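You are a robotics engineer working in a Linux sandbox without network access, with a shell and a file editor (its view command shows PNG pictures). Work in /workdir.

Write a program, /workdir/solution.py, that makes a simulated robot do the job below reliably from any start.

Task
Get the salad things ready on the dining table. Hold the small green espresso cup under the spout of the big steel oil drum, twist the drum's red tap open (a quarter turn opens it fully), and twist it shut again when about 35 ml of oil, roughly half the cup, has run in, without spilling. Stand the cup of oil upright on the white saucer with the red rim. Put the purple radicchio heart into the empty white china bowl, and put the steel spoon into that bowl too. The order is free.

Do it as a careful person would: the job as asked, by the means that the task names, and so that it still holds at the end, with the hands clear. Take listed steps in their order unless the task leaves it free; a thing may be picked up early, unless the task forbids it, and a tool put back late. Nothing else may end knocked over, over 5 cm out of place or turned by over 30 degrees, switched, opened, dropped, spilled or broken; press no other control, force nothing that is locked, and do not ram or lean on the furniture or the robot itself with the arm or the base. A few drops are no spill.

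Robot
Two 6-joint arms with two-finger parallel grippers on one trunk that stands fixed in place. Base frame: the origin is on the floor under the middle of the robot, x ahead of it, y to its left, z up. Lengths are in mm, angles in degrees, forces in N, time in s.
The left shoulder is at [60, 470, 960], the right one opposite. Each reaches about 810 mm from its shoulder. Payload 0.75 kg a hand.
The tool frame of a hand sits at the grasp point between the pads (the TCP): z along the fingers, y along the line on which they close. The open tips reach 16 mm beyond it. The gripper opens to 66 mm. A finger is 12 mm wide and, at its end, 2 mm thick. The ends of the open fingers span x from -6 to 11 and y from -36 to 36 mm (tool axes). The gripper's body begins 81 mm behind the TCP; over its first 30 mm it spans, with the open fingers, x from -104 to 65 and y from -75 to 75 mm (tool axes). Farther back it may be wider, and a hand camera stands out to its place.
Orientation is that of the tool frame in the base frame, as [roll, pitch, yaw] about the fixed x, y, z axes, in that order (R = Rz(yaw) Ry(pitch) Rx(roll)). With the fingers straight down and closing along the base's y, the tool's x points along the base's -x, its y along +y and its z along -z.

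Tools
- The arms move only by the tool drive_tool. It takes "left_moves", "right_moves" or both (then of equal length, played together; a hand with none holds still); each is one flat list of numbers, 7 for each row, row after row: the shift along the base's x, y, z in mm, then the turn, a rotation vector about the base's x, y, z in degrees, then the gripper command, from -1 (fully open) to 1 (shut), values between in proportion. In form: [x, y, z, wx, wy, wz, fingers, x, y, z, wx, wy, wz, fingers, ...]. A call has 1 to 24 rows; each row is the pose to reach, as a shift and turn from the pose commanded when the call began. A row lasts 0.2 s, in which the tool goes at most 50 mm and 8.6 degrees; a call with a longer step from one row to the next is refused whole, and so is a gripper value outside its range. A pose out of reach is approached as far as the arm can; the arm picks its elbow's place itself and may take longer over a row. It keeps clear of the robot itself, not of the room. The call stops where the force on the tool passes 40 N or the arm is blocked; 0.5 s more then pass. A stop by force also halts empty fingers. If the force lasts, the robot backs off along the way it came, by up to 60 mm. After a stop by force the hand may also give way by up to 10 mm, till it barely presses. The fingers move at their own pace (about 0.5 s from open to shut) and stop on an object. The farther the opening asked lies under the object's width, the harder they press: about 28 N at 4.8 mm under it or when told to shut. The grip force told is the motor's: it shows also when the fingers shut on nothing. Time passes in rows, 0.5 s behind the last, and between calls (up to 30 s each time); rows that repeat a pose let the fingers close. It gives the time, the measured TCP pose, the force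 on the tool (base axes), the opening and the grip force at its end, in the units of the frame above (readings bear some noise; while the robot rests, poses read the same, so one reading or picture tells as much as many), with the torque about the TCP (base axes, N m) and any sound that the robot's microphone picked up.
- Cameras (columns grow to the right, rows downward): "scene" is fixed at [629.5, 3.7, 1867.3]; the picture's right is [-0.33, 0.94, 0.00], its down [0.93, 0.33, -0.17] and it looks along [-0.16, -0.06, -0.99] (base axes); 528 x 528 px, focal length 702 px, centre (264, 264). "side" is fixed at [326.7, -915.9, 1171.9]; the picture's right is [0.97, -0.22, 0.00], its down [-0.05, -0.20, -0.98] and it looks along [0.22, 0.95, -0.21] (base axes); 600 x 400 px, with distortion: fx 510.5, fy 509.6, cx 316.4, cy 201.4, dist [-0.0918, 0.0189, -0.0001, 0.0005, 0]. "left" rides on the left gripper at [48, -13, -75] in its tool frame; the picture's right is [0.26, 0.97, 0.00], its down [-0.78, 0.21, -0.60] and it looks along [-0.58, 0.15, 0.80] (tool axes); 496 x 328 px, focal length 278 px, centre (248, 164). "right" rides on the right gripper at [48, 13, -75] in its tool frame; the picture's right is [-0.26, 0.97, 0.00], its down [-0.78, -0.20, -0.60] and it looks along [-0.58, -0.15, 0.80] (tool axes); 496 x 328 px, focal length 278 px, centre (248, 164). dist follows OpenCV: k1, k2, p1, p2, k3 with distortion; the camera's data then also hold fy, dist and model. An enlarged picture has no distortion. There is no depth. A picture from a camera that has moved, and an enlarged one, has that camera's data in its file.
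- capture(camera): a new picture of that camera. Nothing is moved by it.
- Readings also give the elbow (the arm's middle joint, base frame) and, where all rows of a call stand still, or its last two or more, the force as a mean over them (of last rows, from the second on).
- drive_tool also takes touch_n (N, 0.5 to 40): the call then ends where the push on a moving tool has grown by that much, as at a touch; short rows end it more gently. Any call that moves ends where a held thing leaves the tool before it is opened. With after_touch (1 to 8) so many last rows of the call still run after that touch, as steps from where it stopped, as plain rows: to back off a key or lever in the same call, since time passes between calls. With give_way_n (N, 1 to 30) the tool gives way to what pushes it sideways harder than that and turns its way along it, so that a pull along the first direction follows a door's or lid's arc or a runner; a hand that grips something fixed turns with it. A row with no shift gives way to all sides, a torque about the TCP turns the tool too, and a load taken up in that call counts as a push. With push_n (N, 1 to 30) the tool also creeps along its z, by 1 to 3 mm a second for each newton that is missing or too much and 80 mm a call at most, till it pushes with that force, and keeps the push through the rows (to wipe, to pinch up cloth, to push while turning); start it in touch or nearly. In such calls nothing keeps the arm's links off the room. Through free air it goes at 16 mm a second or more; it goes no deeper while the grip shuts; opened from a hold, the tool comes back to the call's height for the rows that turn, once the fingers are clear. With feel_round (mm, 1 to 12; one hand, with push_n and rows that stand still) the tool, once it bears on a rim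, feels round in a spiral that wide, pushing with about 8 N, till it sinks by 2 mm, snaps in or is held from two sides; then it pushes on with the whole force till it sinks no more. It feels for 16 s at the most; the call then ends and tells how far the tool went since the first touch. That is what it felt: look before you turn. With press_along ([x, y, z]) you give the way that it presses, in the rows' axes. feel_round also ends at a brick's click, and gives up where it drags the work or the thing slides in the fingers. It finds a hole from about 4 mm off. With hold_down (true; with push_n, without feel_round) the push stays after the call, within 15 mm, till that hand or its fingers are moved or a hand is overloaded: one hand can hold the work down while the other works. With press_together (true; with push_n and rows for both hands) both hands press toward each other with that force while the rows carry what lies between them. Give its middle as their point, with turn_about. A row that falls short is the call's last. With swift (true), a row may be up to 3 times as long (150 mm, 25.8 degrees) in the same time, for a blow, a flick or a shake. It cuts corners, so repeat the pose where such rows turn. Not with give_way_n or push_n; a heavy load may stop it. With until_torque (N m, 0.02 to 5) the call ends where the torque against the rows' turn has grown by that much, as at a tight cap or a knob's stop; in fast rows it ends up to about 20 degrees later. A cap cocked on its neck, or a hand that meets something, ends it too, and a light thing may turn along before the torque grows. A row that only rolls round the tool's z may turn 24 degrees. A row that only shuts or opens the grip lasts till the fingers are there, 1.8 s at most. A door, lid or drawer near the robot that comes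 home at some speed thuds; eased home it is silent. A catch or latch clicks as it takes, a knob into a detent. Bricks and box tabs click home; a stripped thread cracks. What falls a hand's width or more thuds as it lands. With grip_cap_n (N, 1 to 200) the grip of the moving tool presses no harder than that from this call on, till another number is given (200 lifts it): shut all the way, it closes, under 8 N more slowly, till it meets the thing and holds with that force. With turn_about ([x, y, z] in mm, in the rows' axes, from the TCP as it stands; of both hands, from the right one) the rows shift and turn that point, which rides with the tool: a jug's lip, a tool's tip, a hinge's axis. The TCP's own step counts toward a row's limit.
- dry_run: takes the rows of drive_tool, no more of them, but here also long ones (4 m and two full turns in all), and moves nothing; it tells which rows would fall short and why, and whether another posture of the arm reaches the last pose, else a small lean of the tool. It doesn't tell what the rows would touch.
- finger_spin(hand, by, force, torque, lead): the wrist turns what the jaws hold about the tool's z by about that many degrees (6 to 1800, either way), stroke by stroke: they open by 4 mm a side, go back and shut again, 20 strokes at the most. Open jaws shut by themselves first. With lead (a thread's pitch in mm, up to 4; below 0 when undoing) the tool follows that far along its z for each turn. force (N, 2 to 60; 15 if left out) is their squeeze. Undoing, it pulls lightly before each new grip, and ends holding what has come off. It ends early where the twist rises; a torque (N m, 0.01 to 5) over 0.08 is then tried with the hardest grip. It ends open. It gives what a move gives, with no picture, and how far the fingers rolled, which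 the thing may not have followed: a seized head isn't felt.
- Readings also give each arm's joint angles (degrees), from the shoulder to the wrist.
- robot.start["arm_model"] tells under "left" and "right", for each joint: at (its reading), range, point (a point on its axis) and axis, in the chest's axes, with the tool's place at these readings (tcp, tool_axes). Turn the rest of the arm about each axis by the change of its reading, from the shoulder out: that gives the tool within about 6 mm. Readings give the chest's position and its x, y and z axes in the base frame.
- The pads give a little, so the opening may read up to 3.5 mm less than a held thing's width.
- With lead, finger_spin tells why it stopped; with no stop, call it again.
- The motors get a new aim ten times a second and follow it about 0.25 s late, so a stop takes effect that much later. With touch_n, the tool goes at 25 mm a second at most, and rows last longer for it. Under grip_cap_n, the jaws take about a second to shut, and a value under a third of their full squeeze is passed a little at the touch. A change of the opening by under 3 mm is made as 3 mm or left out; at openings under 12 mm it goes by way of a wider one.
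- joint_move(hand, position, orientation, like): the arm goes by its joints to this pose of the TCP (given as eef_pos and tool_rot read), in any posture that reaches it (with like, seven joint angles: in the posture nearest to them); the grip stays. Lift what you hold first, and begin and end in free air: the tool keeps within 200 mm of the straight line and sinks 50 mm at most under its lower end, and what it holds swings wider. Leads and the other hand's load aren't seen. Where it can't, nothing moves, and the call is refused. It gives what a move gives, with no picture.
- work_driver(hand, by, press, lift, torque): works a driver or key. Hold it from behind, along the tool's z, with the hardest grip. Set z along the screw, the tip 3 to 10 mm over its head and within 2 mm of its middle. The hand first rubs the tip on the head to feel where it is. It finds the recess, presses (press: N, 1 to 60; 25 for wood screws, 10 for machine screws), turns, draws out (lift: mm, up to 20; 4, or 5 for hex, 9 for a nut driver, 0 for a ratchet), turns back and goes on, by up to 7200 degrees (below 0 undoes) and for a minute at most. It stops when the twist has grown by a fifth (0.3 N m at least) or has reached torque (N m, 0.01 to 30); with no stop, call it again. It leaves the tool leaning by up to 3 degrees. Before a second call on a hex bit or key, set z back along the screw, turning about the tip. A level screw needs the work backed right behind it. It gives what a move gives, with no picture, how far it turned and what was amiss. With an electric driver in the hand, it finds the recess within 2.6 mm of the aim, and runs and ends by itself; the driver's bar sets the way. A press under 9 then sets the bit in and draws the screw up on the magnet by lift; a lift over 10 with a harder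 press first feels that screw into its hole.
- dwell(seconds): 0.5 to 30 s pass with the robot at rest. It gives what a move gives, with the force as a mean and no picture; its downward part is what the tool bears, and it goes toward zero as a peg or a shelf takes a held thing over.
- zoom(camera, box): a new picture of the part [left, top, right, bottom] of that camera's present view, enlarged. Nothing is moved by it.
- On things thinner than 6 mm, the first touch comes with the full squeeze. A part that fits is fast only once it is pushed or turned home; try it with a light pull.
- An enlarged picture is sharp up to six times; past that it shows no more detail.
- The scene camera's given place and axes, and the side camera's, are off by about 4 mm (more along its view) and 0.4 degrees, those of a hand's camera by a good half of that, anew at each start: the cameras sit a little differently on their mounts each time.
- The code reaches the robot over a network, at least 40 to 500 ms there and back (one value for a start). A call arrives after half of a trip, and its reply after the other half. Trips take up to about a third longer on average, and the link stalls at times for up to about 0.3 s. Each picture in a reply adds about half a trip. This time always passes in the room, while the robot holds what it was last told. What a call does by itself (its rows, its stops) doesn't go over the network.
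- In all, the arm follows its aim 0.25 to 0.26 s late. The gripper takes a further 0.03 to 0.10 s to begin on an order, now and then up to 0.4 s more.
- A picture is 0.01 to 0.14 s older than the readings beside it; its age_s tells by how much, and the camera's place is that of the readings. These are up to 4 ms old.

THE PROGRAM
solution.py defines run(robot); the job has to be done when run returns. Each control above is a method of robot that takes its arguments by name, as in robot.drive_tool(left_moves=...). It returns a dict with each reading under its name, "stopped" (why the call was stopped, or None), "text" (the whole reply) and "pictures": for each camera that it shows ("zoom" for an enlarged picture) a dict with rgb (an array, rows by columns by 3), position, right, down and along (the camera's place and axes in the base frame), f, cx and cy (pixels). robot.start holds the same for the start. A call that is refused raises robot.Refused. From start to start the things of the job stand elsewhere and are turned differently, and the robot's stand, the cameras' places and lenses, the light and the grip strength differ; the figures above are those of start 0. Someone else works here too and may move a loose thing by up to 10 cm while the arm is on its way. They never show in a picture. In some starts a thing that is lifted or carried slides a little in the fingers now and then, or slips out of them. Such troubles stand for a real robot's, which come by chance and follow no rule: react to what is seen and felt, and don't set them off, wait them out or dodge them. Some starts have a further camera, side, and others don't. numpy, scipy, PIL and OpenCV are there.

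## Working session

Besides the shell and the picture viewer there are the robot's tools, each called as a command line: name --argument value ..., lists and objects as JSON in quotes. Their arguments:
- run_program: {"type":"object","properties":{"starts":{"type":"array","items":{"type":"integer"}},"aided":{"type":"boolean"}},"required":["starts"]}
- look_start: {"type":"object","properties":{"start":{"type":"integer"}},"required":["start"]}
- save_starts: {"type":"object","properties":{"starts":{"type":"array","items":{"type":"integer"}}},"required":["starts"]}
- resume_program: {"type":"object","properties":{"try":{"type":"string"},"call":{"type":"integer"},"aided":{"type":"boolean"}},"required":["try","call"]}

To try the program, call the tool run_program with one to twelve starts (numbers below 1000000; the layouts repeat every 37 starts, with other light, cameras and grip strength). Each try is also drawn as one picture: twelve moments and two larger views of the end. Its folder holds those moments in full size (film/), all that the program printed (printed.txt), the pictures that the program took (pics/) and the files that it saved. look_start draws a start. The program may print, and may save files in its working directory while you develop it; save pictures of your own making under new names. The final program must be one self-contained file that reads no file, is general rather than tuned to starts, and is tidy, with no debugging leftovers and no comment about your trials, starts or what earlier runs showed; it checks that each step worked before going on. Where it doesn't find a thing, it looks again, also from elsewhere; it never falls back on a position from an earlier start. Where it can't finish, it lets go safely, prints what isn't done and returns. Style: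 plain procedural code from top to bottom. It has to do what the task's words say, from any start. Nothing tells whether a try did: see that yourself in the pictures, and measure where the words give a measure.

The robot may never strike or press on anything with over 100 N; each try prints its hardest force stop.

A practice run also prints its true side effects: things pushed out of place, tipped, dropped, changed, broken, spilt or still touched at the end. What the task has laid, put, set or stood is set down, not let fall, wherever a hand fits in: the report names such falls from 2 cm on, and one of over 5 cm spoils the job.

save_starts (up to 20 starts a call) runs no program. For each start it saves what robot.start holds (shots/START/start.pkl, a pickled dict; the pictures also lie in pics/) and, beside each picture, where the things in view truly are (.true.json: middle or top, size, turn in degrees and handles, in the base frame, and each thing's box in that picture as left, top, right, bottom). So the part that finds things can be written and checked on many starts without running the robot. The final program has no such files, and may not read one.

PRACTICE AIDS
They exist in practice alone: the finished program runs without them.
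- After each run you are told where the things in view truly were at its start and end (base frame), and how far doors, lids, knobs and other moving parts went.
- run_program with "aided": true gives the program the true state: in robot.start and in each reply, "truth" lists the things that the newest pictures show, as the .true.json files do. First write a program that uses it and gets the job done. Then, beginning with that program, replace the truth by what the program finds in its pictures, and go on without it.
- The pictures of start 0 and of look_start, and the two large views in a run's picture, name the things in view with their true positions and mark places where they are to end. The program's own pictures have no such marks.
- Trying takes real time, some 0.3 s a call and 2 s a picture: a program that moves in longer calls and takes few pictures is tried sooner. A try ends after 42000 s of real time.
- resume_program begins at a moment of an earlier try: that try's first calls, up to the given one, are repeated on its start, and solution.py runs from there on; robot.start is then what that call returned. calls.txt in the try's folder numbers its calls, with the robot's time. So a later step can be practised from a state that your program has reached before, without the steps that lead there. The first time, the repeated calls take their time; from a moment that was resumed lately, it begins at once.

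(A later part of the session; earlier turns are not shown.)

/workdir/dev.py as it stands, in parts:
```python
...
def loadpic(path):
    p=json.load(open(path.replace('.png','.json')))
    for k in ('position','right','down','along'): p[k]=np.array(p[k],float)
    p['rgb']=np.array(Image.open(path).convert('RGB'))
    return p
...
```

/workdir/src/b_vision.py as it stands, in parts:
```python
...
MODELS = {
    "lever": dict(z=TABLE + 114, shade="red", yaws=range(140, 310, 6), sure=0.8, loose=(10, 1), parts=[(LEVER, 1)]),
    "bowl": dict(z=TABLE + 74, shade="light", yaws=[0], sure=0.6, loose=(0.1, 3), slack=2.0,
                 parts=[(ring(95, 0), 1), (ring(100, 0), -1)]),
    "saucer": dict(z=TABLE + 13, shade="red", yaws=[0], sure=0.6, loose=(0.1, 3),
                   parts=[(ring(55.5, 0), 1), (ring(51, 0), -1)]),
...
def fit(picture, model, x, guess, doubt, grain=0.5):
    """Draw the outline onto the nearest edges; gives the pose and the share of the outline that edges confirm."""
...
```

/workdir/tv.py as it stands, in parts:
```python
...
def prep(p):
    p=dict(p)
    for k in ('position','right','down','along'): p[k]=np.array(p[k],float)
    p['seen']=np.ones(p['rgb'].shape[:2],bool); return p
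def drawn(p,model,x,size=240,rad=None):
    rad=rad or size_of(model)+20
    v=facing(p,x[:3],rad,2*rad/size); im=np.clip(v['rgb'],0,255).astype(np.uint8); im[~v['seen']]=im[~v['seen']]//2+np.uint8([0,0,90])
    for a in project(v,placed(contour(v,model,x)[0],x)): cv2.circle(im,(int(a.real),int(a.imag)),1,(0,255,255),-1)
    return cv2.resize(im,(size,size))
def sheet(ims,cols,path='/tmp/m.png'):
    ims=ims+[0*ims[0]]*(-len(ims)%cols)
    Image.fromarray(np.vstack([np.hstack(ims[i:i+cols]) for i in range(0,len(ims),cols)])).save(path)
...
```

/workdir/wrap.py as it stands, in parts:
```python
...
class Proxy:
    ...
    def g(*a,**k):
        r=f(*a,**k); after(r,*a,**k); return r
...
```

```bash
cd /workdir && cat dev.py; ls runs/024_start10/pics | head -40; sed -n 1,45p runs/024_start10/printed.txt | cut -c1-220
```

```text
import json,pickle,numpy as np,cv2
from PIL import Image
def load(s):
    st=pickle.load(open(f'shots/{s}/start.pkl','rb'))
    T={}
    for c in st['pictures']:
        T[c]={t['name']:t for t in json.load(open(f'shots/{s}/pics/000_{c}.true.json'))['things']}
    return st,T
def loadpic(path):
    p=json.load(open(path.replace('.png','.json')))
    for k in ('position','right','down','along'): p[k]=np.array(p[k],float)
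    p['rgb']=np.array(Image.open(path).convert('RGB'))
    return p
def proj(p,P):
    d=np.asarray(P,float)-p['position']
    x=d@p['right']/(d@p['along']); y=d@p['down']/(d@p['along'])
    if 'dist' in p:
        k=p['dist']; r2=x*x+y*y; s=1+k[0]*r2+k[1]*r2*r2
        return np.stack([p['cx']+p['f']*x*s,p['cy']+p['fy']*y*s],-1)
    return np.stack([p['cx']+p['f']*x,p['cy']+p['f']*y],-1)
def ray(p,uv):
    uv=np.asarray(uv,float)
    x=(uv[...,0]-p['cx'])/p['f']; y=(uv[...,1]-p['cy'])/p.get('fy',p['f'])
    if 'dist' in p:
        k=p['dist']; x0,y0=x,y
        for _ in range(8):
            r2=x*x+y*y; s=1+k[0]*r2+k[1]*r2*r2; x,y=x0/s,y0/s
    return x[...,None]*p['right']+y[...,None]*p['down']+p['along']
def onz(p,uv,z):
    r=ray(p,uv); return p['position']+r*((z-p['position'][2])/r[...,2])[...,None]
def ortho(p,z,x0,x1,y0,y1,s=1.0):
    X,Y=np.meshgrid(np.arange(x1,x0,-1/s),np.arange(y1,y0,-1/s),indexing='ij')
    uv=proj(p,np.stack([X,Y,np.full_like(X,z)],-1)).astype(np.float32)
    return cv2.remap(p['rgb'],uv[...,0]-.5,uv[...,1]-.5,cv2.INTER_CUBIC)
000_left.json
000_left.png
000_right.json
000_right.png
000_scene.json
000_scene.png
000_side.json
000_side.png
003_scene.json
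003_scene.png
004_zoom.json
004_zoom.png
005_scene.json
005_scene.png
006_zoom.json
006_zoom.png
007_scene.json
007_scene.png
008_zoom.json
008_zoom.png
009_scene.json
009_scene.png
010_zoom.json
010_zoom.png
011_scene.json
011_scene.png
012_zoom.json
012_zoom.png
013_scene.json
013_scene.png
014_zoom.json
014_zoom.png
015_zoom.json
015_zoom.png
019_right.json
019_right.png
036_zoom.json
036_zoom.png
044_zoom.json
044_zoom.png
[4 4s] top lever [616.5 142.3 904.  223. ] q1.00 true [ 608.  142.  904. -135.    0.] err [ 8.5  0.3 -0. ]
[6 4s] top bowl [ 707.6 -149.   864.1    1.3] q0.85 true [ 700. -148.  864.  135.    0.] err [ 7.6 -1.   0.1]
[8 4s] top saucer [386.3  65.9 803.1   0.8] q0.97 true [379.  65. 803. -64.   0.] err [7.3 0.9 0.1]
[10 4s] top radicchio [666.5  34.8 816.   52.7] q1.00 true [ 658.   35.  816. -135.    0.] err [ 8.5 -0.2  0. ]
[12 4s] top cup [474.6 201.9 816.    0.2] q1.00 true [467.8 197.2 816.  135.    0. ] err [6.8 4.7 0. ]
[14 4s] top spoon [494.8   2.5 799.   53.6] q0.88 true [487.   2. 799.  53.   0.] err [ 7.8  0.5 -0. ]
[15 4s] top spoon [494.8   2.4 799.   53.6] q0.89 true [487.   2. 799.  53.   0.] err [ 7.8  0.4 -0. ]
[16 17s]   r 21 at [439.  -72.9 922.2] [54. 78.  1.] err [-0.7 -0.7  0.7] rot 0.3 gap 66.0 q [46. 33. 69.  2. 66. -8.] F [-16. -18.  -3.] sag [1.4 0.5] 
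[17 19s]   r 5 at [444.3 -67.7 877.3] [53. 77. -1.] err [1.7 0.5 0.5] rot 0.4 gap 66.0 q [46. 37. 71.  2. 59. -9.] F [2. 3. 6.] sag [1.5 0.4] 
[18 19s] near spoon [506.9  16.1 776.1  52.5   0.6  -1.9] q0.94 true [487.   2. 799.  53.   0.] err [ 19.9  14.1 -22.9]
[19 22s]   r 9 at [503.4  10.5 825.9] [47. 75. -6.] err [1.7 0.6 6.3] rot 0.8 gap 35.0 q [47. 71. 15. -0. 79. -5.] F [2. 1. 5.] sag [0.9 1. ] 
[20 23s]   r 7 at [500.9  10.  808. ] [48. 75. -5.] err [-2.  -1.2 15.2] rot 0.7 gap 35.0 q [47. 69. 22.  0. 74. -6.] F [ 7.  7. 16.] sag [0.9 1. ] 
[21 25s]   r 7 at [500.5   9.6 808.1] [48. 75. -4.] err [-0.4 -0.4  8.1] rot 0.8 gap 34.8 q [47. 67. 27.  0. 71. -5.] F [11. 12.  9.] sag [0.9 1. ] 
[22 28s]   r 10 at [500.7   9.8 808.1] [49. 75. -4.] err [-0.2 -0.2 14.1] rot 0.9 gap 35.0 q [47. 67. 27.  0. 71. -6.] F [-20. -23.   9.] sag [0.9 1. ] 
[23 29s]   r 2 at [500.3   9.4 808.1] [49. 74. -4.] err [-0.4 -0.4 -0. ] rot 0.5 gap 35.0 q [47. 66. 30.  0. 69. -5.] F [26. 27.  4.] sag [0.9 1. ] 
[23 29s] touch True
[24 32s] grip spoon True 3.3 bias [ 3.4 13.8  1.9]
[25 34s]   r 6 at [487.8   1.6 864.7] [49. 75. -4.] err [-1.7 -3.8 -2.6] rot 0.6 gap 3.3 q [48. 58. 33.  0. 74. -6.] F [ 4.  5. -8.] sag [0.9 1. ] 
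[26 36s] STOPPED drive_tool stopped in row 4 (right hand): the force on the tool passed its limit at 40 N (the readings are from after the stop); the commanded pose is now the measured one
[26 36s]   r 30 at [488.8   0.2 870.1] [50. 75. -2.] err [-180.9  126.1  -63.3] rot 122.1 gap 3.3 q [47. 58. 34.  1. 74. -5.] F [-6. -7. -0.] sag [0.9 1. ] STOP
[29 49s]   r 55 at [ 669.9 -123.4  928.2] [ 37.  54. 107.] err [ 0.2  2.5 -5.2] rot 0.6 gap 3.3 q [28. 58. 28.  6. 58. 96.] F [4. 2. 4.] sag [1.5 0.4] 
[30 49s] top bowl [ 711.3 -148.6  864.1    0.8] q0.91 true [ 700. -148.  864.  135.    0.] err [11.3 -0.6  0.1]
[31 52s]   r 12 at [ 684.8 -112.2  843.4] [ 37.  54. 107.] err [-1.3 -0.2 -8.8] rot 0.4 gap 0.0 q [28. 71. 18.  7. 55. 96.] F [18. 10.  4.] sag [1.5 0.4] 
[33 56s]   r 8 at [ 664.8 -129.8  916.6] [ 37.  54. 106.] err [ 1.1 -0.9 -5.9] rot 0.6 gap 34.1 q [28. 54. 38.  6. 52. 95.] F [33. 19. -1.] sag [1.5 0.4] 
[35 63s]   r 28 at [ 369.  -416.5 1069.5] [ 9. 53. -1.] err [-1.2 -1.2  9.6] rot 2.2 gap 34.1 q [ 10. -32. 125.  -1.  49.   1.] F [13.  2.  6.] sag [0.9 0.4] 
[36 63s] top bowl [ 706.8 -140.1  864.1    0.5] q0.89 true [ 698. -139.  864.  143.    0.] err [ 8.8 -1.1  0.1]
[37 63s] in bowl spoon True [ 674.5 -106.4  840.1  312.    22.3   29.9] {'name': 'spoon', 'centre': [664.0, -104.0, 846.0], 'size': [189.0, 39.0, 18.0], 'yaw': -51.0, 'tilt': 33, 'foot_top_z': [786.0, 905.0], 'handles': 
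[38 63s] top saucer [386.3  65.9 803.1  -0.2] q0.98 true [379.  65. 803. -64.   0.] err [7.3 0.9 0.1]
[39 63s] top cup [474.4 201.8 816.1  -0.1] q1.00 true [467.8 197.2 816.  135.    0. ] err [6.6 4.6 0.1]
[40 63s] top radicchio [666.5  34.8 816.   52.8] q1.00 true [ 658.   35.  816. -135.    0.] err [ 8.5 -0.2  0. ]
[42 76s]   r 27 at [583.2 -11.6 871.4] [30. 23. 40.] err [ 0.5 -3.  -9.2] rot 1.0 gap 34.1 q [ 45.  49.  74.  56. -17.  -9.] F [-12. -11.   9.] sag [1.3 0.4] 
[43 78s]   r 5 at [603.3   2.7 838.6] [30. 22. 40.] err [-1.  -1.5 -4.7] rot 0.5 gap 66.0 q [ 45.  57.  64.  57. -16. -11.] F [-15. -11.   8.] sag [1.4 0.7] 
[44 78s] near radicchio [649.4  42.8 811.7  52.9   0.   -0. ] q1.02 true [ 658.   35.  816. -135.    0.] err [-8.6  7.8 -4.3]
[45 80s]   r 4 at [616.3  23.9 828.9] [31. 22. 40.] err [ 0.6 -1.3 -1.7] rot 0.2 gap 66.0 q [ 45.  64.  53.  74. -14. -28.] F [-13. -11.  10.] sag [1.4 0.8] 
[46 80s] near radicchio [654.9  44.9 813.1  52.8   0.   -0. ] q0.98 true [ 658.   35.  816. -135.    0.] err [-3.1  9.9 -2.9]
[47 81s]   r 8 at [634.2  35.7 828.6] [31. 21. 40.] err [-9.5 -2.6  4.2] rot 0.9 gap 66.0 q [ 45.  70.  41.  95. -13. -51.] F [-10.  -9.  15.] sag [1.4 0.8] 
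[48 86s] grip radicchio False 0.0 bias [ 3.4 13.8  1.9]
[50 90s]   r 8 at [586.3   8.5 897.9] [31. 21. 39.] err [-7.8 -2.7 -0.2] rot 0.6 gap 65.8 q [ 46.  49.  69.  67. -15. -22.] F [ 16.  13. -12.] sag [1.4 0.8] 
[52 97s]   r 27 at [ 359.1 -420.3 1073. ] [10. 53. -1.] err [-11.1  -5.   13.1] rot 2.2 gap 65.8 q [  9. -34. 126.   1.  51.  -2.] F [12.  4.  4.] sag [0.8 1.2] 
[53 97s] top radicchio [684.8  53.8 816.   11.8] q1.00 true [ 676.   55.  816. -172.    0.] err [ 8.8 -1.2  0. ]
[55 108s]   r 29 at [589.2  13.7 882. ] [30. 24. 35.] err [-12.6   1.3  -1.7] rot 0.5 gap 65.8 q [ 47.  52.  65.  85. -16. -42.] F [-12. -14.   8.] sag [0.2 1.8] 
[56 109s]   r 6 at [613.9  21.2 841.6] [30. 24. 35.] err [-9.2 -3.1 -4.2] rot 0.7 gap 65.8 q [ 45.  61.  54.  89. -14. -48.] F [-12. -11.  11.] sag [-0.4  2.4] 
[57 109s] near radicchio [671.2  64.2 815.5  12.2   0.   -0. ] q1.08 true [ 676.   55.  816. -172.    0.] err [-4.8  9.2 -0.5]
[58 111s]   r 5 at [629.6  38.5 827.2] [30. 24. 35.] err [-8.2 -8.6 -8.6] rot 0.5 gap 65.8 q [ 45.  70.  38. 114. -16. -73.] F [-6. -9. 10.] sag [-1.  3.] 
[59 111s] near radicchio [674.2  63.4 818.3  12.4   0.   -0. ] q1.00 true [ 676.   55.  816. -172.    0.] err [-1.8  8.4  2.3]
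```

```bash
cd /workdir && cat > tsp.py <<'E'
exec(open('tv.py').read().split("def one")[0])
import re
cases=[]
for f in ['019_start1','019_start7','024_start0','024_start10','024_start14','024_start3']:
    for l in open(f'runs/{f}/printed.txt'):
        m=re.match(r'\[(\d+) \d+s\] near spoon \[([^\]]*)\] q(\S+) true \[([^\]]*)\]',l)
        if m:
            n=int(m[1]); x=np.array(m[2].split(),float); t=np.array(m[4].split(),float)
            pf=[g for g in glob.glob(f'runs/{f}/pics/*_right.png') if abs(int(g.split('/')[-1][:3])-n)<=1][0]
            cases.append((f,prep(dev.loadpic(pf)),x,t))
if __name__=='__main__':
    ims=[]
    for f,p,x,t in cases:
        ims.append(drawn(p,MODELS['spoon'],x,size=480,rad=105))
        for dz in (10,3,0.1):
            y,q=fit(p,MODELS['spoon'],x,np.r_[x[:2],799,x[3],0,0],[10,10,dz,10,2,2]); 
            print(f,dz,y,round(q,2),y[:3]-t[:3])
    sheet(ims,4)
E
python tsp.py
```

```text
Traceback (most recent call last):
  File "/workdir/tsp.py", line 9, in <module>
    pf=[g for g in glob.glob(f'runs/{f}/pics/*_right.png') if abs(int(g.split('/')[-1][:3])-n)<=1][0]
       ~~~~~~~~~~~~~~~~~~~~~~~~~~~~~~~~~~~~~~~~~~~~~~~~~~~~~~~~~~~~~~~~~~~~~~~~~~~~~~~~~~~~~~~~~~~^^^
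IndexError: list index out of range
```

View /tmp/m.png

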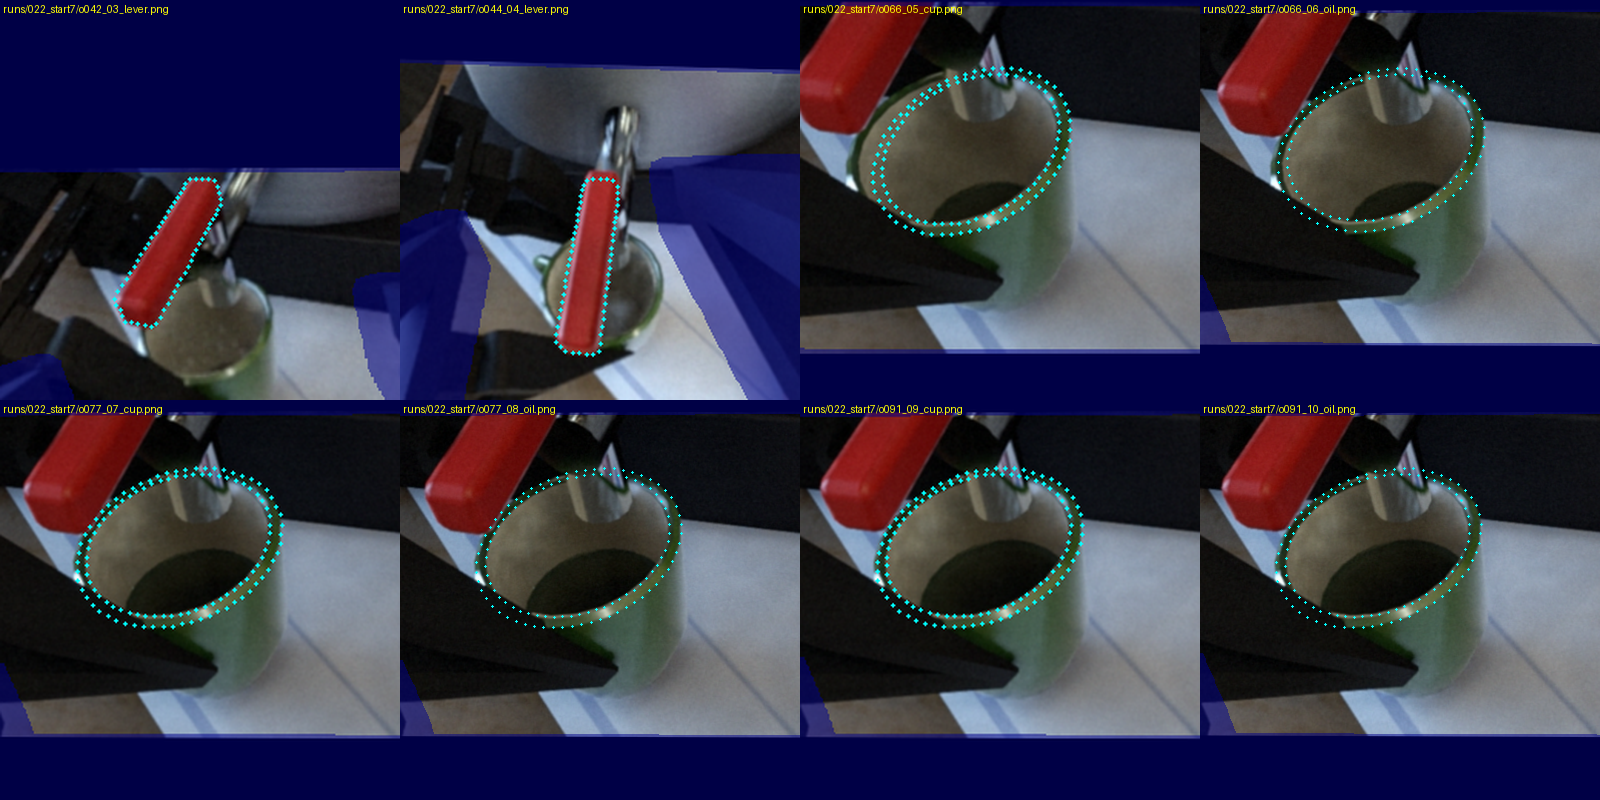

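```bash
cd /workdir && sed -i 's/pf=\[g for g in glob.glob(f.runs\/{f}\/pics\/\*_right.png.) if abs(int(g.split(.\/.)\[-1\]\[:3\])-n)<=1\]\[0\]/pf=min(glob.glob(f"runs\/{f}\/pics\/*_right.png"),key=lambda g:abs(int(g.split("\/")[-1][:3])-n-1))/' tsp.py && python tsp.py
```

```text
019_start1 10 [507.9 -79.2 778.  292.3   0.8   0.2] 0.94 [ -7.1   1.8 -21. ]
019_start1 3 [510.  -86.7 789.  291.7  -2.6   2.5] 0.9 [ -5.   -5.7 -10. ]
019_start1 0.1 [510.7 -90.4 799.  291.1   0.6   2.3] 0.86 [-4.3 -9.4  0. ]
019_start7 10 [516.5 -78.8 782.7  19.7  -0.8  -2.5] 0.85 [ 17.5   2.2 -16.3]
019_start7 3 [506.9 -81.6 794.1  19.9  -1.4  -0.3] 0.86 [ 7.9 -0.6 -4.9]
019_start7 0.1 [504.5 -82.  799.   19.8  -3.4   1.2] 0.87 [ 5.5 -1.  -0. ]
024_start0 10 [ 552.7 -146.3  786.3  213.     4.7    1.1] 0.95 [  6.7  -0.3 -12.7]
024_start0 3 [ 551.8 -146.6  787.4  212.8    4.7    1.5] 0.95 [  5.8  -0.6 -11.6]
024_start0 0.1 [ 540.1 -151.1  798.9  211.9    2.1    2.2] 0.9 [-5.9 -5.1 -0.1]
024_start10 10 [506.6  15.6 777.2  52.5   0.1  -1.3] 0.93 [ 19.6  13.6 -21.8]
024_start10 3 [500.5   8.4 786.5  52.5  -2.2   0.1] 0.92 [ 13.5   6.4 -12.5]
024_start10 0.1 [492.4  -0.5 799.   52.2  -6.6   1.9] 0.9 [ 5.4 -2.5 -0. ]
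024_start14 10 [528.8 -68.1 796.8 336.9  -0.9   2.1] 0.92 [ 2.8 -2.1 -2.2]
024_start14 3 [528.7 -68.1 796.9 336.9  -0.9   2.2] 0.92 [ 2.7 -2.1 -2.1]
024_start14 0.1 [527.7 -67.5 799.  337.   -0.5   3.2] 0.93 [ 1.7 -1.5 -0. ]
024_start14 10 [536.5 -23.5 787.6 347.4  -2.1  -2.9] 0.88 [  9.5  -3.5 -11.4]
024_start14 3 [530.1 -21.7 793.9 347.4  -1.4  -0.5] 0.88 [ 3.1 -1.7 -5.1]
024_start14 0.1 [524.9 -20.3 799.  347.2  -0.    1.2] 0.88 [-2.1 -0.3 -0. ]
024_start3 10 [568.5 -35.7 795.   50.7   3.5  -0.5] 0.92 [11.5 11.3 -4. ]
024_start3 3 [568.1 -36.2 795.8  50.7   3.7   0.2] 0.92 [11.1 10.8 -3.2]
024_start3 0.1 [565.8 -37.9 799.   50.7   1.4  -0.6] 0.93 [ 8.8  9.1 -0. ]
```

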